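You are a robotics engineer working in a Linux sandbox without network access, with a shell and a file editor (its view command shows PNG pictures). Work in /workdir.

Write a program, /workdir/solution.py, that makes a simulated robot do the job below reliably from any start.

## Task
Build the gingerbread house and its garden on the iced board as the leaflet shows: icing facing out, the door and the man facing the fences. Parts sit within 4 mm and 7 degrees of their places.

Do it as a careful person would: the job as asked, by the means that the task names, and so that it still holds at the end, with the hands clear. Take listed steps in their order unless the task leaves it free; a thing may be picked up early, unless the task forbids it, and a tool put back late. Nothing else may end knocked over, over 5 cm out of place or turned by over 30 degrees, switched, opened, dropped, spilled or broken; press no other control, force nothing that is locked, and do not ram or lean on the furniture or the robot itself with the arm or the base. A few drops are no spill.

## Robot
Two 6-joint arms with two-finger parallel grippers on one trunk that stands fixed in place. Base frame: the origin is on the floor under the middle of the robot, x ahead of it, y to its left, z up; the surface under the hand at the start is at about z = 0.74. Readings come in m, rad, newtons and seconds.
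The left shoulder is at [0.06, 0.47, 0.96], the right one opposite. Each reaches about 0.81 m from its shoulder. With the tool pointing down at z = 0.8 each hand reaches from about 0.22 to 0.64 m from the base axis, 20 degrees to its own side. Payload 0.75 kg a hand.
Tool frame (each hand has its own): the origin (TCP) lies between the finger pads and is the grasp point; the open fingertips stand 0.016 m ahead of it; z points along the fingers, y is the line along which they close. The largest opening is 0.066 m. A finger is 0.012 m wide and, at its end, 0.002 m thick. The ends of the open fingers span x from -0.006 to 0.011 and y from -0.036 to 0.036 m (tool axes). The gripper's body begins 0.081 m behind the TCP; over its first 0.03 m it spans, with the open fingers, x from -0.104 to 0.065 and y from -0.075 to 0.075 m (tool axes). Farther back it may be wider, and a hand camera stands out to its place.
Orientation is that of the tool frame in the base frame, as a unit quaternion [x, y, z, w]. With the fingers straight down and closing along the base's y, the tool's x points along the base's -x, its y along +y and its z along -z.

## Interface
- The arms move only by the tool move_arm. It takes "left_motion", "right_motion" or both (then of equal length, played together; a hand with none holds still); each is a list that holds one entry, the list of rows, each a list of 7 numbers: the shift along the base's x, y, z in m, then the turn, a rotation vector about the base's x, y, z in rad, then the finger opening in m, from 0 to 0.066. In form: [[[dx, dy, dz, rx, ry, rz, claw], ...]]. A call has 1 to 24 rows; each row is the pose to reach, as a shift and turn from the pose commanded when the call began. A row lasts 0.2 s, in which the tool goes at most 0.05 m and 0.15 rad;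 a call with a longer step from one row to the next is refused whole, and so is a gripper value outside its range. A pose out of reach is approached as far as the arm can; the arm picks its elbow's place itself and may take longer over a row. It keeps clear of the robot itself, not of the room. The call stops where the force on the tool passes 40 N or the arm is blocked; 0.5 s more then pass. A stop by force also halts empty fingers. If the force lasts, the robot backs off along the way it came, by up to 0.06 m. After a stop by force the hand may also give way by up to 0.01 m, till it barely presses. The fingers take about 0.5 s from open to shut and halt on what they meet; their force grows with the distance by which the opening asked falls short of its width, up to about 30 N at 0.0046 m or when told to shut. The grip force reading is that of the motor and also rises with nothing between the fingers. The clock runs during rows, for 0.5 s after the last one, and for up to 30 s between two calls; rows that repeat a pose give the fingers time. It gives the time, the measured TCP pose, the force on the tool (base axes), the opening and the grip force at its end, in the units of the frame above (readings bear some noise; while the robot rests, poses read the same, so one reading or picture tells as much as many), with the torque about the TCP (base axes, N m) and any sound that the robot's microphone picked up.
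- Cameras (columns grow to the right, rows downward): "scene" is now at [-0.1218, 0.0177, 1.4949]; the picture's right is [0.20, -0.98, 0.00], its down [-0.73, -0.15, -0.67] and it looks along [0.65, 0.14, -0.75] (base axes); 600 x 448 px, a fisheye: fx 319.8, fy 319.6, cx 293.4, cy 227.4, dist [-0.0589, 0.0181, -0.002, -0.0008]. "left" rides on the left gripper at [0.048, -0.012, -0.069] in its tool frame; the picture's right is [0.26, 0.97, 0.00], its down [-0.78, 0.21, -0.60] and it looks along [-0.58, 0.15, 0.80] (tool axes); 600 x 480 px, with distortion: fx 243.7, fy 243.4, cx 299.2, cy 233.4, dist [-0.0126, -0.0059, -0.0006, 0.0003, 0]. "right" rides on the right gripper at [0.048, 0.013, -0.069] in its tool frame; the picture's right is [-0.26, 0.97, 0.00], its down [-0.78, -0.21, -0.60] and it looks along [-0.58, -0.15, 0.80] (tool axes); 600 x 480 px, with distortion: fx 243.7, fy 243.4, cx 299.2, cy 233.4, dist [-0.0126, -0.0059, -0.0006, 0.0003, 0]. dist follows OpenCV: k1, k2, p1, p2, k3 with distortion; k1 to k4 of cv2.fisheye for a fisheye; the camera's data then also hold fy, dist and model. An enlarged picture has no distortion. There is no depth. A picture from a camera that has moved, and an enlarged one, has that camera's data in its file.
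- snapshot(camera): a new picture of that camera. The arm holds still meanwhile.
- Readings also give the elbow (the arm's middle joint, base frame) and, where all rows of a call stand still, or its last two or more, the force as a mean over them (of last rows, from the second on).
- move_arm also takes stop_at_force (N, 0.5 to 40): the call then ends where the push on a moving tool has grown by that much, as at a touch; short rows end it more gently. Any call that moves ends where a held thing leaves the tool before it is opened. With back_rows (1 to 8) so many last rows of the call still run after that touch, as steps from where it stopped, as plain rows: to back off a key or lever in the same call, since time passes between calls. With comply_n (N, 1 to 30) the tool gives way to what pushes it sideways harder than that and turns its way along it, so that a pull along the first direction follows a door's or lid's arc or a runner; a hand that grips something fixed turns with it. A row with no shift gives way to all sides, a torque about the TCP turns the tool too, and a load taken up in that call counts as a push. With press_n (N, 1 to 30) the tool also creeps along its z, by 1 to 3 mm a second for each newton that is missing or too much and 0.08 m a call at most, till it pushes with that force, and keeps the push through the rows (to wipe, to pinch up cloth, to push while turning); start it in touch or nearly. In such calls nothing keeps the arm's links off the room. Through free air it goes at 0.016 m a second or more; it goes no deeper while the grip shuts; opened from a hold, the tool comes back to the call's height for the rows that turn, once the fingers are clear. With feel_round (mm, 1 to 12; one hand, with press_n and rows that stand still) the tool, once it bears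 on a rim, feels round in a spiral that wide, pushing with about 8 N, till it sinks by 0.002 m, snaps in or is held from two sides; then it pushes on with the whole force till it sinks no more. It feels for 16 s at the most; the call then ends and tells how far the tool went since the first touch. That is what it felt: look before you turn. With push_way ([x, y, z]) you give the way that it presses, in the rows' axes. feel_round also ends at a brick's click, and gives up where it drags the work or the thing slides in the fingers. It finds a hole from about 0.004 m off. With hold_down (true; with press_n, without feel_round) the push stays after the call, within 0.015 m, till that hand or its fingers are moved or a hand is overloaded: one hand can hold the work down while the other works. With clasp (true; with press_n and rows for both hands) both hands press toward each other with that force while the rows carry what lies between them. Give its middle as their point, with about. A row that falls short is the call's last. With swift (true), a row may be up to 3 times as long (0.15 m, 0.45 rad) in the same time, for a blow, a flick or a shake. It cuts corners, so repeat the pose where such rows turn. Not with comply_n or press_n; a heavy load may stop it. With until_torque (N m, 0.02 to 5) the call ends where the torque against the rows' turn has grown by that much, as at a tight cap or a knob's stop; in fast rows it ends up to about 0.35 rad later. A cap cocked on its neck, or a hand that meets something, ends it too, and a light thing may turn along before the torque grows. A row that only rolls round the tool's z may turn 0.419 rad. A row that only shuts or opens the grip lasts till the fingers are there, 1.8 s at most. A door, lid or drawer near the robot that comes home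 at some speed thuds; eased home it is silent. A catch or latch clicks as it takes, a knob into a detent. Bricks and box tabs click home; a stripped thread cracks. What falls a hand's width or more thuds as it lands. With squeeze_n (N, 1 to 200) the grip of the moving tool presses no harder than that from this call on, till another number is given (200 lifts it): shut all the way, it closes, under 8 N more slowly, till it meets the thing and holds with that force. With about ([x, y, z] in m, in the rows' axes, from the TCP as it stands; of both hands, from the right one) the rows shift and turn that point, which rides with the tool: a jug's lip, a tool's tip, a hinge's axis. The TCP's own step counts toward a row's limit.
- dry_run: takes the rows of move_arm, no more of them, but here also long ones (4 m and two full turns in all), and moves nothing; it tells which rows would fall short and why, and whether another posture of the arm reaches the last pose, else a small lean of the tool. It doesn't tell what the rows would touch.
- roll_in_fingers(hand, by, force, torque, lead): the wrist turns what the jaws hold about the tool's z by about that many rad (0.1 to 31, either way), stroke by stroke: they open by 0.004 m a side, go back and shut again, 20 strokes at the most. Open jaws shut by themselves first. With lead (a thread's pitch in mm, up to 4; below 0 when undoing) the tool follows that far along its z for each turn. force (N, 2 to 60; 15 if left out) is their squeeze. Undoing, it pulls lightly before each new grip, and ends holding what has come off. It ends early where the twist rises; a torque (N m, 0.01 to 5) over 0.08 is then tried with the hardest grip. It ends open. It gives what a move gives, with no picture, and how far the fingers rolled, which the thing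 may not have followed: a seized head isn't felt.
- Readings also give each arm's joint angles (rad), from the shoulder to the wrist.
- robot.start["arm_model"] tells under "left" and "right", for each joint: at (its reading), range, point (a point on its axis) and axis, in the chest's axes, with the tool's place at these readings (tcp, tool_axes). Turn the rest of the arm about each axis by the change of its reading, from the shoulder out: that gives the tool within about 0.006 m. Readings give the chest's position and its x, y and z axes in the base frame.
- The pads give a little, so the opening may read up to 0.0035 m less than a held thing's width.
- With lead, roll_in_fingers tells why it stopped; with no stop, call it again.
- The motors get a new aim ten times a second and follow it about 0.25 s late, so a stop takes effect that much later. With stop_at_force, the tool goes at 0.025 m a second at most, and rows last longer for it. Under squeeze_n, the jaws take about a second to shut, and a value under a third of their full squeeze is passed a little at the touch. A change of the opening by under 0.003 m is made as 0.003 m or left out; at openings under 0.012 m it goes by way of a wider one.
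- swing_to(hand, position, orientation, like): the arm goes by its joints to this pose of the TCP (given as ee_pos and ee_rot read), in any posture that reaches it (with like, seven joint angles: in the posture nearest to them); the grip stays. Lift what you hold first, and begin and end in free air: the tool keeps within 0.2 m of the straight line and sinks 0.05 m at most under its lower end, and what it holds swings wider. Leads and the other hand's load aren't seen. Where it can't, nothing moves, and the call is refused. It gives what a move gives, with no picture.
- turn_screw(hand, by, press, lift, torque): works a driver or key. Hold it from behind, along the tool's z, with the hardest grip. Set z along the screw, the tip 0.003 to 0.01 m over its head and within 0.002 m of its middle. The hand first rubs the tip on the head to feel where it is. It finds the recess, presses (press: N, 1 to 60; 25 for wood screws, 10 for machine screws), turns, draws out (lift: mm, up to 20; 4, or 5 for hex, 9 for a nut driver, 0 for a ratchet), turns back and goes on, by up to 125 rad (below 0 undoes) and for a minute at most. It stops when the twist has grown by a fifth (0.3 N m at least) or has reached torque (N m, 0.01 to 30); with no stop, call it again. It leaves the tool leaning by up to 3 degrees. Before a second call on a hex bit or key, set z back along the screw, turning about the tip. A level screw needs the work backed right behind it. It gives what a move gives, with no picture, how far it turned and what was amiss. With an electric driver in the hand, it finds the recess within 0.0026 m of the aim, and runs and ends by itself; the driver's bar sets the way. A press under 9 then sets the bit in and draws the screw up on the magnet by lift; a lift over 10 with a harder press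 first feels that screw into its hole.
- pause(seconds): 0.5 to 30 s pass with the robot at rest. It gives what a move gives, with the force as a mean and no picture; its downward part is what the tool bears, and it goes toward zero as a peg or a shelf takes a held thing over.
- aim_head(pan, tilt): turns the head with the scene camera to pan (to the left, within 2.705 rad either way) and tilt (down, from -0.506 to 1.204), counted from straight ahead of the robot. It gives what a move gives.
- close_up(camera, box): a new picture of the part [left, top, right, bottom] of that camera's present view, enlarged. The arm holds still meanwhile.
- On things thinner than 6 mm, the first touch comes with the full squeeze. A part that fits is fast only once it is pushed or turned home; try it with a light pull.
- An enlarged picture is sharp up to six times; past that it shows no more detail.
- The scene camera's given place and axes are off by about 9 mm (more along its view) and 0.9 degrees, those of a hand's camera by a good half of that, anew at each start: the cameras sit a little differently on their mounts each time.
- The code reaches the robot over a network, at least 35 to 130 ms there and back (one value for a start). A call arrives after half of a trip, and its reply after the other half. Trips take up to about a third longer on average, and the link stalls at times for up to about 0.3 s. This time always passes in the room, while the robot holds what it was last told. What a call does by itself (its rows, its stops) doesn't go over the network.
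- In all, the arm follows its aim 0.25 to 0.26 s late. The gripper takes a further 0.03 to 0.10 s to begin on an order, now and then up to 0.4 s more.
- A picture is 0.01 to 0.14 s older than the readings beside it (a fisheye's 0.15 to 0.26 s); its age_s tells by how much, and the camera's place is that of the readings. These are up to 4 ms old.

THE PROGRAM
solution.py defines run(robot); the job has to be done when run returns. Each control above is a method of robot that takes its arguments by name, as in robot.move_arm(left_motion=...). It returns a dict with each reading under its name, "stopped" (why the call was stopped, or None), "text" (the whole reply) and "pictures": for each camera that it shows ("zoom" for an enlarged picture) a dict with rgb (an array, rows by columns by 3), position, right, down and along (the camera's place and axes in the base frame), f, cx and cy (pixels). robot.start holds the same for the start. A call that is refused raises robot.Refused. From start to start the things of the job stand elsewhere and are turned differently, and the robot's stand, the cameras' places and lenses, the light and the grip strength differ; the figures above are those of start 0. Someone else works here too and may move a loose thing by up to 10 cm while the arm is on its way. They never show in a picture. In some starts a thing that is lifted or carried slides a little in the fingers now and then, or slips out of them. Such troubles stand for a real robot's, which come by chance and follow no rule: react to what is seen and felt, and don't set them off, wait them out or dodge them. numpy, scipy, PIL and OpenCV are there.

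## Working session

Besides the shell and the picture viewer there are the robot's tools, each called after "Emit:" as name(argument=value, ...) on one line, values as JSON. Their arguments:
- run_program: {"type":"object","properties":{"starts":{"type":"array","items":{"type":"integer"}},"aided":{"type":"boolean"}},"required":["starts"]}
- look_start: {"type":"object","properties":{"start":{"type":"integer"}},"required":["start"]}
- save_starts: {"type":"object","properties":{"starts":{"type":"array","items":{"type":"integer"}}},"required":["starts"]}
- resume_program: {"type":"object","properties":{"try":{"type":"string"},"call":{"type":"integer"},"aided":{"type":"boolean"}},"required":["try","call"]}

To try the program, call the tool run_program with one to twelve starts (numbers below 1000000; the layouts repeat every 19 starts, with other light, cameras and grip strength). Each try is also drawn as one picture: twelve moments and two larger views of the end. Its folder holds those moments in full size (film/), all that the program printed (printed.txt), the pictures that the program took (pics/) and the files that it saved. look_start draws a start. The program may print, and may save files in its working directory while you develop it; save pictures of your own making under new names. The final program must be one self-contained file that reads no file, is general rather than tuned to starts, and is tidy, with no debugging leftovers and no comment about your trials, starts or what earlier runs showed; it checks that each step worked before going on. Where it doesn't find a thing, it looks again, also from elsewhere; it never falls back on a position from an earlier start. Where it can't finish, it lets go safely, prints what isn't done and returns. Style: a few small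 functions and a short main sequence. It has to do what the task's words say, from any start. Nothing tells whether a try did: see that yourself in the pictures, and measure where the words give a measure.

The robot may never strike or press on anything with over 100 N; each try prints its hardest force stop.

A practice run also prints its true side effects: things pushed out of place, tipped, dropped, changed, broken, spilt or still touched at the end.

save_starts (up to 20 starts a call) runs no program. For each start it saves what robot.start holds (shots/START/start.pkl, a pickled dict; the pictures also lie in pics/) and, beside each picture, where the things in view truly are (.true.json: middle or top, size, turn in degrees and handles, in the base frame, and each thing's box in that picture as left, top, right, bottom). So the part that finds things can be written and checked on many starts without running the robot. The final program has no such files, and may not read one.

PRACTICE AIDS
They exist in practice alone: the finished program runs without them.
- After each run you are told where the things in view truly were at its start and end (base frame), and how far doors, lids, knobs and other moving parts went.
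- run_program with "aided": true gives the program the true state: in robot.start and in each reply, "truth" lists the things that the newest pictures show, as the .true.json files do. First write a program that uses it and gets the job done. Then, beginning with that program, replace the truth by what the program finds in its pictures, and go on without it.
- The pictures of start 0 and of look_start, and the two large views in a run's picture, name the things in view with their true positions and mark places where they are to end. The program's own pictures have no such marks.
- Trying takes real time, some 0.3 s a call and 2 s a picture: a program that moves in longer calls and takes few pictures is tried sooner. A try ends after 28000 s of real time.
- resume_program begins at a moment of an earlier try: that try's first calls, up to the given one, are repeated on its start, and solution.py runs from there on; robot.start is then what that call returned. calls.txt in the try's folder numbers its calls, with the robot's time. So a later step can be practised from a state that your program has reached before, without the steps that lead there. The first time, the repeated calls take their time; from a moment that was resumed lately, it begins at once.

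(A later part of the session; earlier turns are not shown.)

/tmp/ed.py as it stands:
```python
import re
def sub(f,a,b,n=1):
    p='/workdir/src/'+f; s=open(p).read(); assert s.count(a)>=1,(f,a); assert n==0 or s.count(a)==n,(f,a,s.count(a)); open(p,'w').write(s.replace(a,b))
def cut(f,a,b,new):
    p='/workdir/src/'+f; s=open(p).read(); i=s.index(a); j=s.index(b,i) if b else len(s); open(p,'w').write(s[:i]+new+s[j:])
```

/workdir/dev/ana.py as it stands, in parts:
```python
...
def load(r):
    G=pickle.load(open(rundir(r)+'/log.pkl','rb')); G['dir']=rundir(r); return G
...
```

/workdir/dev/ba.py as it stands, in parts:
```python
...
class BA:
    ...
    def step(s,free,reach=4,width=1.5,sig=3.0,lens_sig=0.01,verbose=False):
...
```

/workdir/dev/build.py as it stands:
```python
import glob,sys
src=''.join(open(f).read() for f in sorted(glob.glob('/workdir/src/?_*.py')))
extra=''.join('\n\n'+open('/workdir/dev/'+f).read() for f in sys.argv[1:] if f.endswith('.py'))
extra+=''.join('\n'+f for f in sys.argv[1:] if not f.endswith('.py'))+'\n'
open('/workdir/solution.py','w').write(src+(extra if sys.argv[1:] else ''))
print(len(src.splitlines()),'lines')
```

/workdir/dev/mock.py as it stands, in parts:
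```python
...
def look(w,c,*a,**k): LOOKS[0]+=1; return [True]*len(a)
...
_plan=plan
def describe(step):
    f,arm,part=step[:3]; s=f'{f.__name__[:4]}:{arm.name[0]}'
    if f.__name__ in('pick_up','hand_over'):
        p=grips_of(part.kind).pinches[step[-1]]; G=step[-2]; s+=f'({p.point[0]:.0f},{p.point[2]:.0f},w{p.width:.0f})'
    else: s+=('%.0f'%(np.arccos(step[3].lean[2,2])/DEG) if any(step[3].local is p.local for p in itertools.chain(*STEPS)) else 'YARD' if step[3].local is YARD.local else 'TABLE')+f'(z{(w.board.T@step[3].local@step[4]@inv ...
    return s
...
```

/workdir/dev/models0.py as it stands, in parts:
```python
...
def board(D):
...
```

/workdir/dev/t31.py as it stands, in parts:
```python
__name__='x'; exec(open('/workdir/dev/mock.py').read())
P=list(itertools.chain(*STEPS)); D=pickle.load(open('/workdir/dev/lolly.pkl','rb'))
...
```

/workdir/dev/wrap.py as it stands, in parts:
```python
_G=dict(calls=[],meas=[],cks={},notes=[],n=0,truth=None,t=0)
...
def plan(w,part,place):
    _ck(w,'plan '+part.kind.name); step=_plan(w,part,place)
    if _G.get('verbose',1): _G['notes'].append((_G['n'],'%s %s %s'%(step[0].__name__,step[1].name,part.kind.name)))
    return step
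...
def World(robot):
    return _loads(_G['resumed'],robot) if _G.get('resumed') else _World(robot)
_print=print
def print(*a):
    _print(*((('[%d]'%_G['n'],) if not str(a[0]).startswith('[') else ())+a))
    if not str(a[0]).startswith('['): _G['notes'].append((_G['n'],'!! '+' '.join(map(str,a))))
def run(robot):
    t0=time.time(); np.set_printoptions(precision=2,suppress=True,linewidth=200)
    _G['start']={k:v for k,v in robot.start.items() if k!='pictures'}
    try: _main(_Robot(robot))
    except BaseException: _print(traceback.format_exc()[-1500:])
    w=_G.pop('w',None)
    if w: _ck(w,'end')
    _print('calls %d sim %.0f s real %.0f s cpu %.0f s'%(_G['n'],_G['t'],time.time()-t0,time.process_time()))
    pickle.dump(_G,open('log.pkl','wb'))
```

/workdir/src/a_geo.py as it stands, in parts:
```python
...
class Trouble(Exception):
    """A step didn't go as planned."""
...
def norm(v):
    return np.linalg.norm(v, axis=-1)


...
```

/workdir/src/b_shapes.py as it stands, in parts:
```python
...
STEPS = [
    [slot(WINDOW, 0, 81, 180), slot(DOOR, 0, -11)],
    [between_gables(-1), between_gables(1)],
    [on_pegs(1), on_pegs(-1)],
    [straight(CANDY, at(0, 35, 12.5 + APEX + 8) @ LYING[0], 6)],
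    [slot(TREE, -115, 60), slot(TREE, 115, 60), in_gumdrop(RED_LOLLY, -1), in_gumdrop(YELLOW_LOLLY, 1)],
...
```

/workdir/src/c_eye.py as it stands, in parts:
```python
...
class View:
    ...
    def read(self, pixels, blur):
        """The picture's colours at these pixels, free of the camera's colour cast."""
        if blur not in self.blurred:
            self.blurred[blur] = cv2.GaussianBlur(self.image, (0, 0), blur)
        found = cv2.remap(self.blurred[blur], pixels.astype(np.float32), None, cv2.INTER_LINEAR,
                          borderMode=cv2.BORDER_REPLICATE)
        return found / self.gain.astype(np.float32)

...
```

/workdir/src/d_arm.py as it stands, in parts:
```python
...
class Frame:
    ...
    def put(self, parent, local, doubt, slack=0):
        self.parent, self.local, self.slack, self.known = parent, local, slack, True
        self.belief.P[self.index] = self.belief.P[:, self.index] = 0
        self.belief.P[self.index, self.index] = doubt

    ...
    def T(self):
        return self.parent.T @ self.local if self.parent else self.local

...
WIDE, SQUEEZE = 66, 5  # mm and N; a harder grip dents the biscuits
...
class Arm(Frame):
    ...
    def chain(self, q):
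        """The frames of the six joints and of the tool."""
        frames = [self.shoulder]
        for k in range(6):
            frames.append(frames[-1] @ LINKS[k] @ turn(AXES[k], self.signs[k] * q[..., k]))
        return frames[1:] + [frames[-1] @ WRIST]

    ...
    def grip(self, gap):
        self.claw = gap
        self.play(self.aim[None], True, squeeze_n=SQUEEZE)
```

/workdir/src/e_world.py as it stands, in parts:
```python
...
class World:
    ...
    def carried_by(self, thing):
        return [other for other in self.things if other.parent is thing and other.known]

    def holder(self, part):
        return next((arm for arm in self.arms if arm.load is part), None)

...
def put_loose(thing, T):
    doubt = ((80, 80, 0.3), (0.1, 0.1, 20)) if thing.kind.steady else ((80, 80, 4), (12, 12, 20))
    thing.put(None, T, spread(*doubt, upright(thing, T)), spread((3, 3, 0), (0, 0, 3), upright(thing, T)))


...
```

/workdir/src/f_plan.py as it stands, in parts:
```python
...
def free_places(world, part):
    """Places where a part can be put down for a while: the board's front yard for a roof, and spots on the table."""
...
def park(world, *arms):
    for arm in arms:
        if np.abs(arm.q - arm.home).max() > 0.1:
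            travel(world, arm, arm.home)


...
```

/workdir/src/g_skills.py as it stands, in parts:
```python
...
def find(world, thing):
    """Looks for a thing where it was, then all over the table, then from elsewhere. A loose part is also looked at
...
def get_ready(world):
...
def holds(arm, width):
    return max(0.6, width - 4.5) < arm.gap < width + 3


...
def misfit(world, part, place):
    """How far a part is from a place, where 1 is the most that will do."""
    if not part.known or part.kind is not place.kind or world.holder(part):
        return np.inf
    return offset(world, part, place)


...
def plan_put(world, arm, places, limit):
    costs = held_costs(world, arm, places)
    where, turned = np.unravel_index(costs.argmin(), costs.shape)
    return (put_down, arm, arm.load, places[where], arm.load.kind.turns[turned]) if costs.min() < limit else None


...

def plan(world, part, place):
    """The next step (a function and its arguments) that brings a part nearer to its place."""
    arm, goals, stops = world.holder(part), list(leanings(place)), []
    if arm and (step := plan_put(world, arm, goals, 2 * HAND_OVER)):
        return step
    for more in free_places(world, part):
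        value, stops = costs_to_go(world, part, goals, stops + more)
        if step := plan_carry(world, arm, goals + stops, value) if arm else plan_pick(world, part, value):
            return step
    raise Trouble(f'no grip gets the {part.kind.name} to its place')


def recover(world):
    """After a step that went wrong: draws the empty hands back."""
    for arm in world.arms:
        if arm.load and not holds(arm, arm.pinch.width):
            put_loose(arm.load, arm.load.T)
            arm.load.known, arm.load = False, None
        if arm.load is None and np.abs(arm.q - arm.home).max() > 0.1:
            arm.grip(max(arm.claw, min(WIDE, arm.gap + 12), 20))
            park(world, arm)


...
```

```bash
cd /workdir; python - <<'EOF'
exec(open('/tmp/ed.py').read())
sub('g_skills.py','''def plan(world, part, place):
    """The next step (a function and its arguments) that brings a part nearer to its place."""''','''def plan(world, part, place):
    """The next step (a function and its arguments) that brings a part nearer to its place, or None."""''')
sub('g_skills.py',"""            return step
    raise Trouble(f'no grip gets the {part.kind.name} to its place')
""","""            return step
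""")
cut('g_skills.py',"def recover(world):",None,'''def attempt(job, world, *arguments):
    """Does a job; tells whether it went without trouble."""
    try:
        job(world, *arguments)
        return True
    except (Trouble, world.robot.Refused) as error:
        print(error)
        return False


def recover(world, part):
    """Draws the empty hands back, and looks for the part if no hand holds it."""
    for arm in world.arms:
        if arm.load and not holds(arm, arm.pinch.width):
            put_loose(arm.load, arm.load.T)
            arm.load.known, arm.load = False, None
        if arm.load is None and np.abs(arm.q - arm.home).max() > 0.1:
            arm.grip(max(arm.claw, min(WIDE, arm.gap + 12), 20))
            park(world, arm)
    if not world.holder(part):
        find(world, part)


def fill(world, place):
    """Brings a part that isn't in a place of its own to this one. A part that no grip gets there is left for later."""
    def spare(part):
        return part.kind is place.kind and all(misfit(world, part, other) > 1 for other in itertools.chain(*STEPS))

    part = min(filter(spare, world.things), key=lambda part: norm(part.T[:3, 3] - (world.board.T @ place.local)[:3, 3]))
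    sure, stuck = part.parent is not None and part.parent.known, 0
    for _ in range(20):
        if not sure and not attempt(recover, world, part):
            stuck += 1
        elif misfit(world, part, place) <= 1:
            return
        elif step := plan(world, part, place):
            sure = attempt(step[0], world, *step[1:])
        else:
            print(f'no grip gets the {part.kind.name} to its place')
            sure, stuck = False, stuck + 1
        if stuck > 1:
            return clear_hands(world)
    raise Trouble(f'the {part.kind.name} doesn\\'t get to its place')


def open_places(world, steps):
    return [place for place in itertools.chain(*steps) if all(misfit(world, part, place) > 1 for part in world.things)]


def inspect(world):
    """Checks from the head that all parts on the board are still as they were put."""
    find(world, world.board)
    for part in world.carried_by(world.board):
        if look(world, world.scene, part)[0] is False:
            attempt(find, world, part)


def clear_hands(world):
    """Lays down what a hand still holds, and draws both back."""
    for arm, _ in itertools.product(world.arms, range(3)):
        if arm.load and (step := plan_put(world, arm, list(itertools.chain(*free_places(world, arm.load))), np.inf)):
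            attempt(put_down, world, *step[1:])
    park(world, *world.arms)


def build(world):
    """Takes the leaflet's steps in their order; each begins when those before it are seen to be done."""
    get_ready(world)
    for done in range(1, len(STEPS) + 1):
        for _ in range(4):
            for place in open_places(world, STEPS[:done]):
                fill(world, place)
            inspect(world)
            if not open_places(world, STEPS[:done]):
                break
        else:
            raise Trouble(f'step {done} of the leaflet can\\'t be finished')


def run(robot):
    world = World(robot)
    attempt(build, world)
    attempt(clear_hands, world)
    missing = [place.kind.name for place in open_places(world, STEPS)]
    print('Not done: ' + ', '.join(missing) if missing else 'All parts are in their places.')
''')
s=open('/workdir/dev/wrap.py').read()
s=s.replace("if _G.get('verbose',1): _G['notes']","if step: _G['notes']")
s=s.replace("""    if not str(a[0]).startswith('['): _G['notes'].append((_G['n'],'!! '+' '.join(map(str,a))))
""","""    if not str(a[0]).startswith('['):
        _G['notes'].append((_G['n'],'!! '+' '.join(map(str,a)))); _G['total']=_G.get('total',0)+1
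        if _G['total']>_G.get('maxtotal',9): raise KeyboardInterrupt
""")
s=s.replace("except BaseException: _print(traceback.format_exc()[-1500:])","except KeyboardInterrupt: _print('too many troubles')\n    except BaseException: _print(traceback.format_exc()[-1500:])")
open('/workdir/dev/wrap.py','w').write(s)
s=open('/workdir/dev/mock.py').read()
s=s.replace("def describe(step):\n","def describe(step):\n    if not step: return 'NOGRIP'\n")
open('/workdir/dev/mock.py','w').write(s)
EOF
(timeout 500 python dev/mock.py 1 2 3 6 > /tmp/a.txt 2>&1 & timeout 500 python dev/mock.py 7 9 10 15 > /tmp/b.txt 2>&1; wait); cat /tmp/a.txt /tmp/b.txt; python dev/build.py keep.py wrap.py
```

```text
== layout 1 unknown: []
WINDOW pick:l(26,78,w8) hand:l(-26,78,w8) put_:r0(z-0.5) DOOR G pick:l(0,78,w8) put_:l0(z-0.7) SIDE W pick:l(-10,56,w8) put_:l11(z-0.9) SIDE W pick:l(-31,55,w8) hand:l(10,56,w8) put_:r6(z-1.0) ROOF pick:l(0,20,w22) put_:lYARD(z-0.9) pick:r(0,20,w22) put_:r0(z-0.9) {route 4 0s} ROOF pick:l(0,20,w22) put_:l0(z-0.9) CANDY  pick:r(0,0,w13) put_:r0(z-0.9) TREE pick:r(0,64,w8) hand:r(-10,25,w8) put_:l0(z-0.7) TREE pick:r(0,47,w8) put_:r0(z-0.9) RED LO pick:r(0,63,w24) put_:r0(z-0.4) YELLOW pick:r(0,63,w24) put_:r0(z-0.4) MAN pick:r(0,58,w21) put_:r0(z-1.0) FENCE pick:r(-7,27,w8) put_:r0(z-1.0) FENCE pick:r(-7,27,w8) put_:r0(z-1.0)   time 15 s, sim 603 s, looks 220
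== layout 2 unknown: []
WINDOW pick:l(-42,54,w8) hand:l(0,78,w8) put_:r0(z-1.0) DOOR G pick:l(0,104,w8) put_:l0(z-0.5) SIDE W pick:r(-21,56,w8) put_:r16(z-0.7) SIDE W pick:r(-21,56,w8) put_:r11(z-0.9) {route 4 1s} ROOF pick:l(0,20,w22) hand:l(36,4,w8) put_:r0(z-0.6) ROOF pick:l(0,20,w22) put_:l0(z-0.5) CANDY  pick:r(0,0,w13) put_:r0(z-1.0) TREE pick:r(0,64,w8) put_:r0(z-1.0) TREE pick:r(0,47,w8) put_:r0(z-1.0) RED LO pick:r(0,63,w24) put_:r0(z-0.5) YELLOW pick:r(0,63,w24) put_:r0(z-0.5) MAN pick:r(0,58,w21) put_:r0(z-1.0) FENCE pick:r(-7,27,w8) put_:r0(z-1.0) FENCE pick:r(-7,27,w8) put_:r0(z-1.0)   time 13 s, sim 576 s, looks 204
== layout 3 unknown: []
WINDOW pick:l(0,78,w8) hand:l(-26,78,w8) put_:r0(z-0.3) DOOR G pick:l(0,78,w8) put_:l0(z-0.7) SIDE W pick:l(-10,56,w8) put_:l11(z-0.9) SIDE W pick:l(-31,55,w8) hand:l(21,56,w8) put_:r0(z-1.0) ROOF pick:l(0,20,w22) put_:lYARD(z-0.9) {route 4 1s} pick:r(0,20,w22) put_:r0(z-0.9) {route 4 0s} ROOF pick:l(0,20,w22) put_:l0(z-0.9) CANDY  pick:r(0,0,w13) put_:r0(z-0.9) TREE pick:r(0,64,w8) hand:r(-10,25,w8) put_:l0(z-0.7) TREE pick:r(0,47,w8) put_:r0(z-0.9) RED LO pick:r(0,63,w24) put_:r0(z-0.5) {route 3 3s} YELLOW pick:r(0,24,w4) hand:r(0,63,w24) put_:l0(z-0.4) MAN pick:r(0,58,w21) put_:r0(z-1.0) FENCE pick:r(-7,27,w8) put_:r0(z-1.0) FENCE pick:r(-7,27,w8) put_:r0(z-1.0)   time 18 s, sim 653 s, looks 229
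== layout 6 unknown: []
WINDOW pick:l(42,54,w8) put_:l4(z-1.0) DOOR G pick:l(0,78,w8) put_:l0(z-0.7) SIDE W pick:l(-10,56,w8) put_:l0(z-1.0) SIDE W pick:l(31,55,w8) hand:l(10,56,w8) put_:r11(z-0.9) ROOF pick:l(0,20,w22) put_:lYARD(z-1.0) pick:r(0,20,w22) put_:r0(z-0.8) ROOF pick:l(0,20,w22) put_:l0(z-0.9) CANDY  pick:r(0,22,w13) put_:r0(z-0.8) TREE pick:r(0,64,w8) hand:r(-10,25,w8) put_:l0(z-0.7) TREE pick:r(0,47,w8) put_:r0(z-0.9) RED LO pick:r(0,24,w4) hand:r(0,63,w24) put_:l0(z-1.0) YELLOW pick:r(0,63,w24) put_:r0(z-0.7) MAN pick:r(0,58,w21) put_:r0(z-0.7) FENCE pick:r(0,21,w56) put_:r0(z-0.9) FENCE pick:r(-7,27,w8) put_:r0(z-1.0)   time 14 s, sim 628 s, looks 223
== layout 7 unknown: []
WINDOW pick:l(0,104,w8) hand:l(-42,28,w8) put_:r0(z-0.7) DOOR G pick:l(0,78,w8) put_:l0(z-0.7) SIDE W pick:l(10,56,w8) put_:l6(z-1.0) SIDE W pick:l(31,28,w8) hand:l(10,56,w8) put_:r11(z-0.9) ROOF pick:l(0,20,w22) put_:lYARD(z-0.9) pick:r(0,20,w22) put_:r0(z-0.8) {route 4 0s} ROOF pick:l(0,20,w22) put_:l0(z-0.1) CANDY  pick:r(0,0,w13) put_:r0(z-0.8) TREE pick:r(0,64,w8) hand:r(-10,25,w8) put_:l0(z-0.7) TREE pick:r(0,47,w8) put_:r0(z-0.9) RED LO pick:r(0,63,w24) put_:r0(z-0.3) YELLOW pick:r(0,63,w24) put_:r0(z-0.3) MAN pick:r(0,58,w21) put_:r0(z-1.0) FENCE pick:r(0,21,w56) put_:r0(z-1.0) FENCE pick:r(7,27,w8) put_:r0(z-1.0)   time 15 s, sim 612 s, looks 220
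== layout 9 unknown: []
WINDOW pick:l(-37,90,w13) hand:l(0,78,w8) hand:r(0,12,w8) hand:l(-26,78,w8) put_:r4(z-0.5) DOOR G pick:l(0,104,w8) put_:l0(z-0.5) SIDE W pick:l(-10,56,w8) put_:l16(z-0.9) SIDE W pick:l(-31,55,w8) hand:l(21,56,w8) put_:r11(z-1.0) ROOF pick:l(0,20,w22) put_:lYARD(z-0.7) {route 4 1s} pick:r(0,20,w22) put_:r0(z-0.8) ROOF pick:l(0,20,w22) put_:l0(z-0.8) CANDY  pick:r(0,0,w13) put_:r0(z-0.8) TREE pick:r(0,64,w8) hand:r(-10,25,w8) put_:l0(z-0.7) TREE pick:r(0,64,w8) put_:r0(z-0.7) RED LO pick:r(0,63,w24) put_:r0(z-0.4) {route 3 2s} YELLOW pick:r(0,63,w24) put_:r0(z-0.2) MAN pick:r(0,58,w21) put_:r0(z-0.5) FENCE pick:r(0,21,w56) put_:r0(z-1.0) FENCE pick:r(-7,27,w8) put_:r0(z-1.0)   time 17 s, sim 710 s, looks 235
== layout 10 unknown: []
WINDOW pick:l(-42,28,w8) hand:l(0,104,w8) put_:r0(z-1.0) DOOR G pick:l(0,104,w8) put_:l0(z-0.5) SIDE W pick:l(-10,56,w8) put_:l16(z-0.9) SIDE W pick:l(-31,55,w8) hand:l(10,56,w8) put_:r0(z-1.0) {route 4 0s} ROOF pick:l(0,20,w22) put_:lYARD(z-0.7) {route 5 1s} pick:r(0,20,w22) put_:r0(z-0.6) ROOF pick:l(0,20,w22) put_:l0(z-0.8) CANDY  pick:r(0,0,w13) put_:r0(z-1.0) TREE pick:r(0,64,w8) hand:r(-10,25,w8) put_:l0(z-0.7) TREE pick:r(0,47,w8) put_:r0(z-1.0) RED LO pick:r(0,42,w4) put_:r0(z-0.4) YELLOW pick:r(0,63,w24) put_:r0(z-0.4) MAN pick:r(0,58,w21) put_:r0(z-1.0) FENCE pick:r(-7,27,w8) put_:r0(z-1.0) FENCE pick:r(-7,27,w8) put_:r0(z-1.0)   time 15 s, sim 608 s, looks 220
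== layout 15 unknown: []
WINDOW pick:l(-26,78,w8) hand:l(0,104,w8) put_:r0(z-1.0) DOOR G pick:l(0,78,w8) put_:l0(z-0.7) SIDE W pick:l(-10,56,w8) put_:l11(z-0.9) SIDE W pick:l(-31,55,w8) hand:l(10,56,w8) put_:r0(z-1.0) ROOF pick:l(0,20,w22) put_:lYARD(z-0.9) {route 4 0s} pick:r(0,20,w22) put_:r0(z-0.7) ROOF pick:l(0,20,w22) put_:l0(z-0.9) CANDY  pick:r(0,0,w13) put_:r0(z-1.0) TREE pick:r(0,64,w8) hand:r(-10,25,w8) put_:l0(z-0.7) TREE pick:r(0,47,w8) put_:r0(z-1.0) RED LO pick:r(0,42,w4) hand:r(0,63,w24) put_:l0(z-1.0) YELLOW pick:r(0,63,w24) put_:r0(z-0.4) MAN pick:r(0,58,w21) put_:r0(z-1.0) FENCE pick:r(-7,27,w8) put_:r0(z-1.0) FENCE pick:r(-7,27,w8) put_:r0(z-1.0)   time 14 s, sim 640 s, looks 226
1843 lines
```

Emit:
run_program(starts=[39,40,41,44,45,47,48,34,35,36], aided=true)

```text
start 39: the program ran to its end; ended at 1042 s after 707 calls; force stops 0; side effects: none; picture: runs/012_start39/film.png
truly, at the start (base frame, m): iced board middle [0.462, -0.042, 0.756], turned -90.0 degrees; gingerbread door gable middle [0.51, 0.219, 0.812], turned -94.0 degrees; gingerbread window gable middle [0.581, 0.214, 0.812], turned -94.0 degrees; gingerbread side wall middle [0.371, 0.23, 0.783], turned -94.0 degrees; gingerbread side wall middle [0.441, 0.225, 0.783], turned -94.0 degrees; gingerbread roof middle [0.382, 0.356, 0.754], turned -90.0 degrees; gingerbread roof middle [0.675, 0.341, 0.754], turned 69.0 degrees; biscuit tree middle [0.548, -0.275, 0.793], turned -87.0 degrees; biscuit tree middle [0.553, -0.359, 0.793], turned -87.0 degrees; gingerbread man middle [0.466, -0.322, 0.786], turned -87.0 degrees; wafer fence middle [0.379, -0.284, 0.772], turned -87.0 degrees; wafer fence middle [0.383, -0.368, 0.772], turned -87.0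 degrees; red lollipop middle [0.606, -0.315, 0.748], turned 12.0 degrees; yellow lollipop middle [0.57, -0.458, 0.748], turned 170.0 degrees; candy stick middle [0.339, -0.486, 0.758], turned -57.0 degrees; wall stand middle [0.476, 0.222, 0.751], turned -94.0 degrees
truly, at the end (base frame, m): iced board middle [0.463, -0.042, 0.756], turned -90.0 degrees; gingerbread door gable middle [0.451, -0.043, 0.814], turned -89.0 degrees; gingerbread window gable middle [0.544, -0.043, 0.814], turned 90.0 degrees; gingerbread side wall middle [0.498, -0.093, 0.785], turned 0.0 degrees; gingerbread side wall middle [0.496, 0.008, 0.785], turned -180.0 degrees; gingerbread roof middle [0.499, -0.087, 0.85], turned 90.0 degrees; gingerbread roof middle [0.498, 0.002, 0.85], turned 90.0 degrees; biscuit tree middle [0.523, 0.072, 0.795], turned -91.0 degrees; biscuit tree middle [0.523, -0.157, 0.795], turned -89.0 degrees; gingerbread man middle [0.404, -0.043, 0.788], turned -90.0 degrees; wafer fence middle [0.368, 0.007, 0.774], turned -90.0 degrees; wafer fence middle [0.368, -0.092, 0.774], turned 90.0 degrees; red lollipop middle [0.424, 0.069, 0.791], turned 76.0 degrees; yellow lollipop middle [0.424, -0.153, 0.791], turned 30.0 degrees; candy stick middle [0.498, -0.043, 0.881], turned 90.0 degrees; candy rest middle [0.338, -0.486, 0.748], turned -56.0 degrees
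[124] the door gable doesn't go in
[135] the door gable doesn't go in
[247] the side wall doesn't go in
[470] the tree doesn't go in
[707] All parts are in their places.
calls 707 sim 1037 s real 3934 s cpu 188 s

start 40: the program ran to its end; ended at 598 s after 399 calls; force stops 0; side effects: gb roof1 is still touched; picture: runs/012_start40/film.png
truly, at the start (base frame, m): iced board middle [0.427, -0.148, 0.756], turned -90.0 degrees; gingerbread door gable middle [0.486, 0.11, 0.812], turned -92.0 degrees; gingerbread window gable middle [0.557, 0.108, 0.812], turned -92.0 degrees; gingerbread side wall middle [0.347, 0.114, 0.783], turned -92.0 degrees; gingerbread side wall middle [0.417, 0.112, 0.783], turned -92.0 degrees; gingerbread roof middle [0.352, 0.342, 0.754], turned -90.0 degrees; gingerbread roof middle [0.715, 0.247, 0.754], turned 126.0 degrees; biscuit tree middle [0.517, -0.378, 0.793], turned -90.0 degrees; biscuit tree middle [0.517, -0.462, 0.793], turned -90.0 degrees; gingerbread man middle [0.432, -0.42, 0.786], turned -90.0 degrees; wafer fence middle [0.347, -0.378, 0.772], turned -90.0 degrees; wafer fence middle [0.347, -0.462, 0.772], turned -90.0 degrees; red lollipop middle [0.313, -0.67, 0.748], turned 20.0 degrees; yellow lollipop middle [0.575, -0.637, 0.748], turned -22.0 degrees; candy stick middle [0.366, -0.591, 0.758], turned -91.0 degrees; wall stand middle [0.452, 0.111, 0.751], turned -92.0 degrees
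truly, at the end (base frame, m): iced board middle [0.427, -0.148, 0.756], turned -90.0 degrees; gingerbread door gable middle [0.415, -0.148, 0.814], turned -90.0 degrees; gingerbread window gable middle [0.509, -0.148, 0.814], turned 90.0 degrees; gingerbread side wall middle [0.463, -0.199, 0.785], turned 0.0 degrees; gingerbread side wall middle [0.463, -0.097, 0.785], turned -180.0 degrees; gingerbread roof middle [0.352, 0.342, 0.754], turned -90.0 degrees; gingerbread roof middle [0.459, -0.218, 0.878], turned 90.0 degrees; biscuit tree middle [0.517, -0.462, 0.793], turned -90.0 degrees; gingerbread man middle [0.432, -0.42, 0.786], turned -90.0 degrees; wafer fence middle [0.347, -0.378, 0.772], turned -90.0 degrees; wafer fence middle [0.347, -0.462, 0.772], turned -90.0 degrees; red lollipop middle [0.313, -0.67, 0.748], turned 20.0 degrees; candy stick middle [0.366, -0.591, 0.758], turned -91.0 degrees; trimmings stand middle [0.432, -0.42, 0.754], turned -90.0 degrees; leaflet middle [0.746, -0.148, 0.873], turned -90.0 degrees; wall stand middle [0.452, 0.111, 0.751], turned -92.0 degrees
[296] the roof doesn't go in
[306] the roof doesn't go in
[319] the roof doesn't go in
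[332] the roof doesn't go in
[343] the roof doesn't go in
[355] the roof doesn't go in
[366] the roof doesn't go in
[378] something holds the right hand back
[388] the roof doesn't go in
[399] the roof doesn't go in
too many troubles
calls 399 sim 598 s real 2586 s cpu 111 s

start 41: the program ran to its end; ended at 1123 s after 698 calls; force stops 0; side effects: none; picture: runs/012_start41/film.png
truly, at the start (base frame, m): iced board middle [0.462, -0.042, 0.756], turned -90.0 degrees; gingerbread door gable middle [0.497, 0.22, 0.812], turned -89.0 degrees; gingerbread window gable middle [0.568, 0.221, 0.812], turned -89.0 degrees; gingerbread side wall middle [0.358, 0.219, 0.783], turned -89.0 degrees; gingerbread side wall middle [0.428, 0.22, 0.783], turned -89.0 degrees; gingerbread roof middle [0.361, 0.459, 0.754], turned 36.0 degrees; gingerbread roof middle [0.642, 0.375, 0.754], turned -133.0 degrees; biscuit tree middle [0.563, -0.292, 0.793], turned -92.0 degrees; biscuit tree middle [0.56, -0.376, 0.793], turned -92.0 degrees; gingerbread man middle [0.476, -0.33, 0.786], turned -92.0 degrees; wafer fence middle [0.393, -0.285, 0.772], turned -92.0 degrees; wafer fence middle [0.39, -0.369, 0.772], turned -92.0 degrees; red lollipop middle [0.701, -0.452, 0.748], turned 15.0 degrees; yellow lollipop middle [0.426, -0.468, 0.772], turned -110.0 degrees; candy stick middle [0.505, -0.493, 0.758], turned -105.0 degrees; wall stand middle [0.463, 0.22, 0.751], turned -89.0 degrees
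truly, at the end (base frame, m): iced board middle [0.462, -0.042, 0.756], turned -90.0 degrees; gingerbread door gable middle [0.451, -0.042, 0.814], turned -90.0 degrees; gingerbread window gable middle [0.544, -0.042, 0.814], turned 90.0 degrees; gingerbread side wall middle [0.498, -0.093, 0.785], turned 0.0 degrees; gingerbread side wall middle [0.498, 0.008, 0.785], turned -180.0 degrees; gingerbread roof middle [0.498, 0.003, 0.85], turned -90.0 degrees; gingerbread roof middle [0.498, -0.087, 0.85], turned 90.0 degrees; biscuit tree middle [0.523, 0.073, 0.795], turned -90.0 degrees; biscuit tree middle [0.523, -0.157, 0.795], turned -90.0 degrees; gingerbread man middle [0.476, -0.33, 0.786], turned -92.0 degrees; wafer fence middle [0.393, -0.285, 0.772], turned -92.0 degrees; wafer fence middle [0.39, -0.369, 0.772], turned -92.0 degrees; red lollipop middle [0.424, 0.07, 0.791], turned -122.0 degrees; yellow lollipop middle [0.426, -0.468, 0.772], turned -110.0 degrees; candy stick middle [0.498, -0.042, 0.881], turned 90.0 degrees; candy rest middle [0.505, -0.493, 0.748], turned -105.0 degrees
[207] the side wall doesn't go in
[591] the yellow lollipop isn't where it should be
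[606] the yellow lollipop isn't where it should be
[618] the yellow lollipop isn't where it should be
[630] the yellow lollipop isn't where it should be
[642] the yellow lollipop isn't where it should be
[657] the yellow lollipop isn't where it should be
[670] the yellow lollipop isn't where it should be
[683] the yellow lollipop isn't where it should be
[698] the yellow lollipop isn't where it should be
too many troubles
calls 698 sim 1123 s real 4024 s cpu 212 s

start 44: the program ran to its end; ended at 1163 s after 774 calls; force stops 0; side effects: none; picture: runs/012_start44/film.png
truly, at the start (base frame, m): iced board middle [0.462, 0.028, 0.756], turned -90.0 degrees; gingerbread door gable middle [0.499, 0.281, 0.812], turned -94.0 degrees; gingerbread window gable middle [0.57, 0.276, 0.812], turned -94.0 degrees; gingerbread side wall middle [0.361, 0.291, 0.783], turned -94.0 degrees; gingerbread side wall middle [0.431, 0.286, 0.783], turned -94.0 degrees; gingerbread roof middle [0.375, 0.443, 0.754], turned -93.0 degrees; gingerbread roof middle [0.721, 0.474, 0.754], turned 91.0 degrees; biscuit tree middle [0.552, -0.202, 0.793], turned -90.0 degrees; biscuit tree middle [0.552, -0.286, 0.793], turned -90.0 degrees; gingerbread man middle [0.467, -0.244, 0.786], turned -90.0 degrees; wafer fence middle [0.382, -0.202, 0.772], turned -90.0 degrees; wafer fence middle [0.382, -0.286, 0.772], turned -90.0 degrees; red lollipop middle [0.544, -0.345, 0.753], turned 165.0 degrees; yellow lollipop middle [0.317, -0.382, 0.748], turned -20.0 degrees; candy stick middle [0.444, -0.404, 0.758], turned -87.0 degrees; wall stand middle [0.466, 0.284, 0.751], turned -94.0 degrees
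truly, at the end (base frame, m): iced board middle [0.462, 0.028, 0.756], turned -90.0 degrees; gingerbread door gable middle [0.45, 0.029, 0.814], turned -90.0 degrees; gingerbread window gable middle [0.543, 0.028, 0.814], turned 90.0 degrees; gingerbread side wall middle [0.497, -0.022, 0.785], turned 0.0 degrees; gingerbread side wall middle [0.497, 0.079, 0.785], turned -180.0 degrees; gingerbread roof middle [0.498, -0.016, 0.85], turned -90.0 degrees; gingerbread roof middle [0.497, 0.073, 0.85], turned 90.0 degrees; biscuit tree middle [0.523, 0.143, 0.795], turned -90.0 degrees; biscuit tree middle [0.522, -0.087, 0.795], turned -90.0 degrees; gingerbread man middle [0.405, 0.028, 0.788], turned -90.0 degrees; wafer fence middle [0.368, 0.078, 0.774], turned 90.0 degrees; wafer fence middle [0.369, -0.021, 0.775], turned 90.0 degrees; red lollipop middle [0.423, 0.141, 0.791], turned -123.0 degrees; yellow lollipop middle [0.423, -0.083, 0.791], turned -157.0 degrees; candy stick middle [0.499, 0.028, 0.881], turned -90.0 degrees
[238] the left arm stopped: stopped in row 7 (left hand): the held thing left the tool; the commanded pose is now the measured one
[414] the candy stick doesn't go in
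[774] All parts are in their places.
calls 774 sim 1159 s real 4333 s cpu 198 s

start 45: the program ran to its end; ended at 1204 s after 845 calls; force stops 0; side effects: gb fence0 is still touched; picture: runs/012_start45/film.png
truly, at the start (base frame, m): iced board middle [0.498, -0.007, 0.756], turned -90.0 degrees; gingerbread door gable middle [0.537, 0.243, 0.812], turned -90.0 degrees; gingerbread window gable middle [0.608, 0.243, 0.812], turned -90.0 degrees; gingerbread side wall middle [0.398, 0.243, 0.783], turned -90.0 degrees; gingerbread side wall middle [0.468, 0.243, 0.783], turned -90.0 degrees; gingerbread roof middle [0.426, 0.435, 0.754], turned -95.0 degrees; gingerbread roof middle [0.756, 0.422, 0.754], turned 176.0 degrees; biscuit tree middle [0.637, -0.257, 0.793], turned -87.0 degrees; biscuit tree middle [0.64, -0.341, 0.793], turned -87.0 degrees; gingerbread man middle [0.553, -0.303, 0.786], turned -87.0 degrees; wafer fence middle [0.467, -0.265, 0.772], turned -87.0 degrees; wafer fence middle [0.47, -0.348, 0.772], turned -87.0 degrees; red lollipop middle [0.349, -0.207, 0.748], turned 16.0 degrees; yellow lollipop middle [0.497, -0.449, 0.759], turned 125.0 degrees; candy stick middle [0.564, -0.447, 0.758], turned -103.0 degrees; wall stand middle [0.503, 0.243, 0.751], turned -90.0 degrees
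truly, at the end (base frame, m): iced board middle [0.499, -0.007, 0.756], turned -90.0 degrees; gingerbread door gable middle [0.487, -0.007, 0.814], turned -90.0 degrees; gingerbread window gable middle [0.579, -0.007, 0.814], turned 90.0 degrees; gingerbread side wall middle [0.534, -0.057, 0.785], turned 0.0 degrees; gingerbread side wall middle [0.534, 0.044, 0.785], turned -180.0 degrees; gingerbread roof middle [0.534, -0.052, 0.85], turned 90.0 degrees; gingerbread roof middle [0.534, 0.037, 0.85], turned 90.0 degrees; biscuit tree middle [0.559, 0.108, 0.795], turned -91.0 degrees; biscuit tree middle [0.559, -0.121, 0.795], turned -90.0 degrees; gingerbread man middle [0.441, -0.007, 0.788], turned -90.0 degrees; wafer fence middle [0.405, 0.043, 0.818], turned 90.0 degrees; red lollipop middle [0.46, 0.106, 0.791], turned 164.0 degrees; candy stick middle [0.534, -0.007, 0.881], turned 90.0 degrees; wall stand middle [0.503, 0.243, 0.751], turned -90.0 degrees; trimmings stand middle [0.554, -0.303, 0.754], turned -88.0 degrees; leaflet middle [0.822, -0.011, 0.873], turned -89.0 degrees
[287] the roof doesn't go in
[488] the candy stick has shifted in the hand
[657] the yellow lollipop doesn't go in
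[669] the yellow lollipop doesn't go in
[766] the fence has shifted in the hand
[781] the fence doesn't go in
[792] the fence doesn't go in
[806] the fence has shifted in the hand
[827] the fence has shifted in the hand
[845] the fence has shifted in the hand
too many troubles
calls 845 sim 1204 s real 4510 s cpu 216 s

start 47: the program ran to its end; ended at 782 s after 423 calls; force stops 0; side effects: none; picture: runs/012_start47/film.png
truly, at the start (base frame, m): iced board middle [0.533, -0.042, 0.756], turned -90.0 degrees; gingerbread door gable middle [0.579, 0.214, 0.812], turned -100.0 degrees; gingerbread window gable middle [0.649, 0.202, 0.812], turned -100.0 degrees; gingerbread side wall middle [0.442, 0.238, 0.783], turned -100.0 degrees; gingerbread side wall middle [0.511, 0.226, 0.783], turned -100.0 degrees; gingerbread roof middle [0.418, 0.406, 0.754], turned -31.0 degrees; gingerbread roof middle [0.771, 0.365, 0.754], turned -11.0 degrees; biscuit tree middle [0.651, -0.302, 0.793], turned -101.0 degrees; biscuit tree middle [0.635, -0.385, 0.793], turned -101.0 degrees; gingerbread man middle [0.559, -0.328, 0.786], turned -101.0 degrees; wafer fence middle [0.484, -0.27, 0.772], turned -101.0 degrees; wafer fence middle [0.468, -0.353, 0.772], turned -101.0 degrees; red lollipop middle [0.436, -0.396, 0.754], turned 41.0 degrees; yellow lollipop middle [0.483, -0.219, 0.748], turned -86.0 degrees; candy stick middle [0.42, -0.474, 0.758], turned -56.0 degrees; trimmings stand middle [0.559, -0.328, 0.754], turned -101.0 degrees
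truly, at the end (base frame, m): iced board middle [0.533, -0.042, 0.756], turned -90.0 degrees; gingerbread door gable middle [0.522, -0.042, 0.814], turned -90.0 degrees; gingerbread window gable middle [0.403, 0.03, 0.801], turned -87.0 degrees; gingerbread side wall middle [0.442, 0.238, 0.783], turned -100.0 degrees; gingerbread side wall middle [0.511, 0.226, 0.783], turned -100.0 degrees; gingerbread roof middle [0.418, 0.406, 0.754], turned -31.0 degrees; gingerbread roof middle [0.771, 0.365, 0.754], turned -11.0 degrees; biscuit tree middle [0.651, -0.302, 0.793], turned -101.0 degrees; biscuit tree middle [0.635, -0.385, 0.793], turned -101.0 degrees; gingerbread man middle [0.559, -0.328, 0.786], turned -101.0 degrees; wafer fence middle [0.484, -0.27, 0.772], turned -101.0 degrees; wafer fence middle [0.468, -0.353, 0.772], turned -101.0 degrees; red lollipop middle [0.436, -0.396, 0.754], turned 41.0 degrees; yellow lollipop middle [0.483, -0.219, 0.748], turned -86.0 degrees; candy stick middle [0.42, -0.474, 0.758], turned -56.0 degrees; wall stand middle [0.545, 0.22, 0.751], turned -100.0 degrees
[70] the right arm stopped: stopped in row 1 (left hand): the held thing left the tool; the commanded pose is now the measured one
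[75] the window gable has left the hand
[89] no grip gets the window gable to its place
[151] can't find the window gable
[193] no grip gets the window gable to its place
[250] can't find the window gable
[264] no grip gets the window gable to its place
[322] can't find the window gable
[370] can't find the window gable
[423] can't find the window gable
too many troubles
calls 423 sim 782 s real 2635 s cpu 130 s

start 48: the program ran to its end; ended at 1180 s after 809 calls; force stops 0; side effects: none; picture: runs/012_start48/film.png
truly, at the start (base frame, m): iced board middle [0.462, -0.113, 0.756], turned -90.0 degrees; gingerbread door gable middle [0.51, 0.156, 0.812], turned -96.0 degrees; gingerbread window gable middle [0.58, 0.149, 0.812], turned -96.0 degrees; gingerbread side wall middle [0.371, 0.17, 0.783], turned -96.0 degrees; gingerbread side wall middle [0.441, 0.163, 0.783], turned -96.0 degrees; gingerbread roof middle [0.396, 0.316, 0.754], turned -90.0 degrees; gingerbread roof middle [0.677, 0.358, 0.754], turned -106.0 degrees; biscuit tree middle [0.58, -0.384, 0.793], turned -97.0 degrees; biscuit tree middle [0.57, -0.467, 0.793], turned -97.0 degrees; gingerbread man middle [0.491, -0.415, 0.786], turned -97.0 degrees; wafer fence middle [0.411, -0.364, 0.772], turned -97.0 degrees; wafer fence middle [0.401, -0.447, 0.772], turned -97.0 degrees; red lollipop middle [0.33, -0.262, 0.748], turned 178.0 degrees; yellow lollipop middle [0.491, -0.71, 0.748], turned 20.0 degrees; candy stick middle [0.469, -0.559, 0.758], turned -102.0 degrees; wall stand middle [0.476, 0.16, 0.751], turned -96.0 degrees
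truly, at the end (base frame, m): iced board middle [0.463, -0.113, 0.756], turned -90.0 degrees; gingerbread door gable middle [0.451, -0.113, 0.814], turned -90.0 degrees; gingerbread window gable middle [0.544, -0.114, 0.814], turned 90.0 degrees; gingerbread side wall middle [0.498, -0.163, 0.785], turned 0.0 degrees; gingerbread side wall middle [0.499, -0.062, 0.785], turned 180.0 degrees; gingerbread roof middle [0.5, -0.158, 0.85], turned -90.0 degrees; gingerbread roof middle [0.498, -0.069, 0.85], turned -90.0 degrees; biscuit tree middle [0.522, 0.001, 0.795], turned -91.0 degrees; biscuit tree middle [0.523, -0.228, 0.795], turned -91.0 degrees; gingerbread man middle [0.405, -0.113, 0.788], turned -90.0 degrees; wafer fence middle [0.369, -0.064, 0.774], turned -89.0 degrees; wafer fence middle [0.369, -0.163, 0.774], turned 90.0 degrees; red lollipop middle [0.423, -0.001, 0.791], turned -165.0 degrees; yellow lollipop middle [0.424, -0.226, 0.791], turned -89.0 degrees; candy stick middle [0.498, -0.113, 0.881], turned 90.0 degrees; candy rest middle [0.468, -0.559, 0.748], turned -102.0 degrees
[175] the side wall doesn't go in
[197] the left arm can't reach
[532] the tree doesn't go in
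[739] the fence has shifted in the hand
[747] the fence has shifted in the hand
[809] All parts are in their places.
calls 809 sim 1175 s real 4366 s cpu 206 s

start 34: the program ran to its end; ended at 1014 s after 708 calls; force stops 0; side effects: none; picture: runs/012_start34/film.png
truly, at the start (base frame, m): iced board middle [0.427, -0.078, 0.756], turned -90.0 degrees; gingerbread door gable middle [0.466, 0.172, 0.812], turned -90.0 degrees; gingerbread window gable middle [0.537, 0.172, 0.812], turned -90.0 degrees; gingerbread side wall middle [0.327, 0.172, 0.783], turned -90.0 degrees; gingerbread side wall middle [0.397, 0.172, 0.783], turned -90.0 degrees; gingerbread roof middle [0.347, 0.32, 0.754], turned -90.0 degrees; gingerbread roof middle [0.681, 0.361, 0.754], turned 69.0 degrees; biscuit tree middle [0.59, -0.367, 0.793], turned -105.0 degrees; biscuit tree middle [0.568, -0.448, 0.793], turned -105.0 degrees; gingerbread man middle [0.497, -0.385, 0.786], turned -105.0 degrees; wafer fence middle [0.426, -0.323, 0.772], turned -105.0 degrees; wafer fence middle [0.404, -0.404, 0.772], turned -105.0 degrees; red lollipop middle [0.731, -0.502, 0.748], turned 22.0 degrees; yellow lollipop middle [0.38, -0.685, 0.752], turned 27.0 degrees; candy stick middle [0.433, -0.516, 0.758], turned -100.0 degrees; wall stand middle [0.432, 0.172, 0.751], turned -90.0 degrees
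truly, at the end (base frame, m): iced board middle [0.427, -0.078, 0.756], turned -90.0 degrees; gingerbread door gable middle [0.415, -0.078, 0.814], turned -90.0 degrees; gingerbread window gable middle [0.509, -0.078, 0.814], turned 90.0 degrees; gingerbread side wall middle [0.462, -0.129, 0.785], turned 0.0 degrees; gingerbread side wall middle [0.462, -0.028, 0.785], turned -180.0 degrees; gingerbread roof middle [0.463, -0.123, 0.85], turned 90.0 degrees; gingerbread roof middle [0.462, -0.033, 0.85], turned 90.0 degrees; biscuit tree middle [0.487, 0.037, 0.795], turned -91.0 degrees; biscuit tree middle [0.487, -0.192, 0.795], turned -91.0 degrees; gingerbread man middle [0.369, -0.077, 0.788], turned -90.0 degrees; wafer fence middle [0.334, -0.027, 0.774], turned -90.0 degrees; wafer fence middle [0.333, -0.127, 0.774], turned 90.0 degrees; red lollipop middle [0.389, 0.035, 0.791], turned -149.0 degrees; yellow lollipop middle [0.389, -0.19, 0.791], turned -59.0 degrees; candy stick middle [0.462, -0.078, 0.881], turned 90.0 degrees; candy rest middle [0.433, -0.517, 0.748], turned -100.0 degrees
[319] the roof doesn't go in
[613] the fence doesn't go in
[631] the fence has shifted in the hand
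[645] the fence has shifted in the hand
[708] All parts are in their places.
calls 708 sim 1010 s real 3871 s cpu 192 s

start 35: the program ran to its end; ended at 1225 s after 778 calls; force stops 0; side effects: none; picture: runs/012_start35/film.png
truly, at the start (base frame, m): iced board middle [0.392, 0.028, 0.756], turned -90.0 degrees; gingerbread door gable middle [0.444, 0.283, 0.812], turned -96.0 degrees; gingerbread window gable middle [0.515, 0.276, 0.812], turned -96.0 degrees; gingerbread side wall middle [0.306, 0.297, 0.783], turned -96.0 degrees; gingerbread side wall middle [0.376, 0.29, 0.783], turned -96.0 degrees; gingerbread roof middle [0.32, 0.533, 0.754], turned -97.0 degrees; gingerbread roof middle [0.595, 0.447, 0.754], turned 119.0 degrees; biscuit tree middle [0.473, -0.227, 0.793], turned -92.0 degrees; biscuit tree middle [0.471, -0.311, 0.793], turned -92.0 degrees; gingerbread man middle [0.387, -0.266, 0.786], turned -92.0 degrees; wafer fence middle [0.303, -0.222, 0.772], turned -92.0 degrees; wafer fence middle [0.301, -0.306, 0.772], turned -92.0 degrees; red lollipop middle [0.588, -0.157, 0.748], turned 156.0 degrees; yellow lollipop middle [0.704, -0.339, 0.748], turned 65.0 degrees; candy stick middle [0.386, -0.415, 0.758], turned -103.0 degrees; wall stand middle [0.41, 0.286, 0.751], turned -96.0 degrees
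truly, at the end (base frame, m): iced board middle [0.392, 0.028, 0.756], turned -90.0 degrees; gingerbread door gable middle [0.38, 0.028, 0.814], turned -90.0 degrees; gingerbread window gable middle [0.473, 0.028, 0.814], turned 90.0 degrees; gingerbread side wall middle [0.428, -0.022, 0.785], turned 0.0 degrees; gingerbread side wall middle [0.427, 0.079, 0.785], turned -180.0 degrees; gingerbread roof middle [0.428, 0.073, 0.85], turned -90.0 degrees; gingerbread roof middle [0.428, -0.017, 0.85], turned -90.0 degrees; biscuit tree middle [0.452, 0.143, 0.795], turned -90.0 degrees; biscuit tree middle [0.452, -0.086, 0.795], turned -90.0 degrees; gingerbread man middle [0.334, 0.029, 0.788], turned -90.0 degrees; wafer fence middle [0.297, 0.078, 0.774], turned 90.0 degrees; wafer fence middle [0.298, -0.021, 0.774], turned 90.0 degrees; red lollipop middle [0.352, 0.14, 0.791], turned -62.0 degrees; yellow lollipop middle [0.351, -0.083, 0.791], turned -43.0 degrees; candy stick middle [0.428, 0.028, 0.881], turned -90.0 degrees; candy rest middle [0.386, -0.414, 0.748], turned -103.0 degrees
[240] the roof doesn't go in
[274] the left arm can't reach
[559] the yellow lollipop doesn't go in
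[577] the yellow lollipop doesn't go in
[595] the yellow lollipop doesn't go in
[614] the yellow lollipop doesn't go in
[633] the yellow lollipop doesn't go in
[778] All parts are in their places.
calls 778 sim 1220 s real 4457 s cpu 202 s

start 36: the program ran to its end; ended at 986 s after 651 calls; force stops 0; side effects: gb lolly0 is still touched; picture: runs/012_start36/film.png
truly, at the start (base frame, m): iced board middle [0.462, 0.028, 0.756], turned -90.0 degrees; gingerbread door gable middle [0.515, 0.281, 0.812], turned -87.0 degrees; gingerbread window gable middle [0.586, 0.285, 0.812], turned -87.0 degrees; gingerbread side wall middle [0.376, 0.273, 0.783], turned -87.0 degrees; gingerbread side wall middle [0.446, 0.277, 0.783], turned -87.0 degrees; gingerbread roof middle [0.361, 0.487, 0.754], turned 54.0 degrees; gingerbread roof middle [0.542, 0.546, 0.754], turned -173.0 degrees; biscuit tree middle [0.547, -0.255, 0.793], turned -109.0 degrees; biscuit tree middle [0.52, -0.334, 0.793], turned -109.0 degrees; gingerbread man middle [0.453, -0.267, 0.786], turned -109.0 degrees; wafer fence middle [0.387, -0.199, 0.772], turned -109.0 degrees; wafer fence middle [0.359, -0.278, 0.772], turned -109.0 degrees; red lollipop middle [0.329, -0.32, 0.755], turned 49.0 degrees; yellow lollipop middle [0.466, -0.35, 0.756], turned 2.0 degrees; candy stick middle [0.403, -0.397, 0.758], turned -109.0 degrees; trimmings stand middle [0.453, -0.267, 0.754], turned -109.0 degrees
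truly, at the end (base frame, m): iced board middle [0.462, 0.028, 0.756], turned -90.0 degrees; gingerbread door gable middle [0.451, 0.029, 0.814], turned -90.0 degrees; gingerbread window gable middle [0.544, 0.029, 0.814], turned 90.0 degrees; gingerbread side wall middle [0.498, -0.022, 0.785], turned 0.0 degrees; gingerbread side wall middle [0.498, 0.079, 0.785], turned -180.0 degrees; gingerbread roof middle [0.499, -0.016, 0.85], turned 90.0 degrees; gingerbread roof middle [0.499, 0.073, 0.85], turned 90.0 degrees; biscuit tree middle [0.522, 0.143, 0.795], turned -93.0 degrees; biscuit tree middle [0.523, -0.086, 0.795], turned -90.0 degrees; gingerbread man middle [0.453, -0.267, 0.786], turned -109.0 degrees; wafer fence middle [0.387, -0.199, 0.772], turned -109.0 degrees; red lollipop middle [0.426, 0.131, 0.835], turned -98.0 degrees; candy stick middle [0.499, 0.029, 0.881], turned -90.0 degrees; wall stand middle [0.481, 0.279, 0.751], turned -87.0 degrees; leaflet middle [0.781, -0.027, 0.873], turned -93.0 degrees; trimmings stand middle [0.453, -0.267, 0.754], turned -109.0 degrees
[93] the window gable doesn't go in
[105] the window gable doesn't go in
[118] the window gable doesn't go in
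[129] the window gable doesn't go in
[140] the window gable doesn't go in
[151] the window gable doesn't go in
[572] the tree doesn't go in
[584] the tree doesn't go in
[595] the tree doesn't go in
[651] the red lollipop doesn't go in
too many troubles
calls 651 sim 986 s real 3760 s cpu 169 s
```

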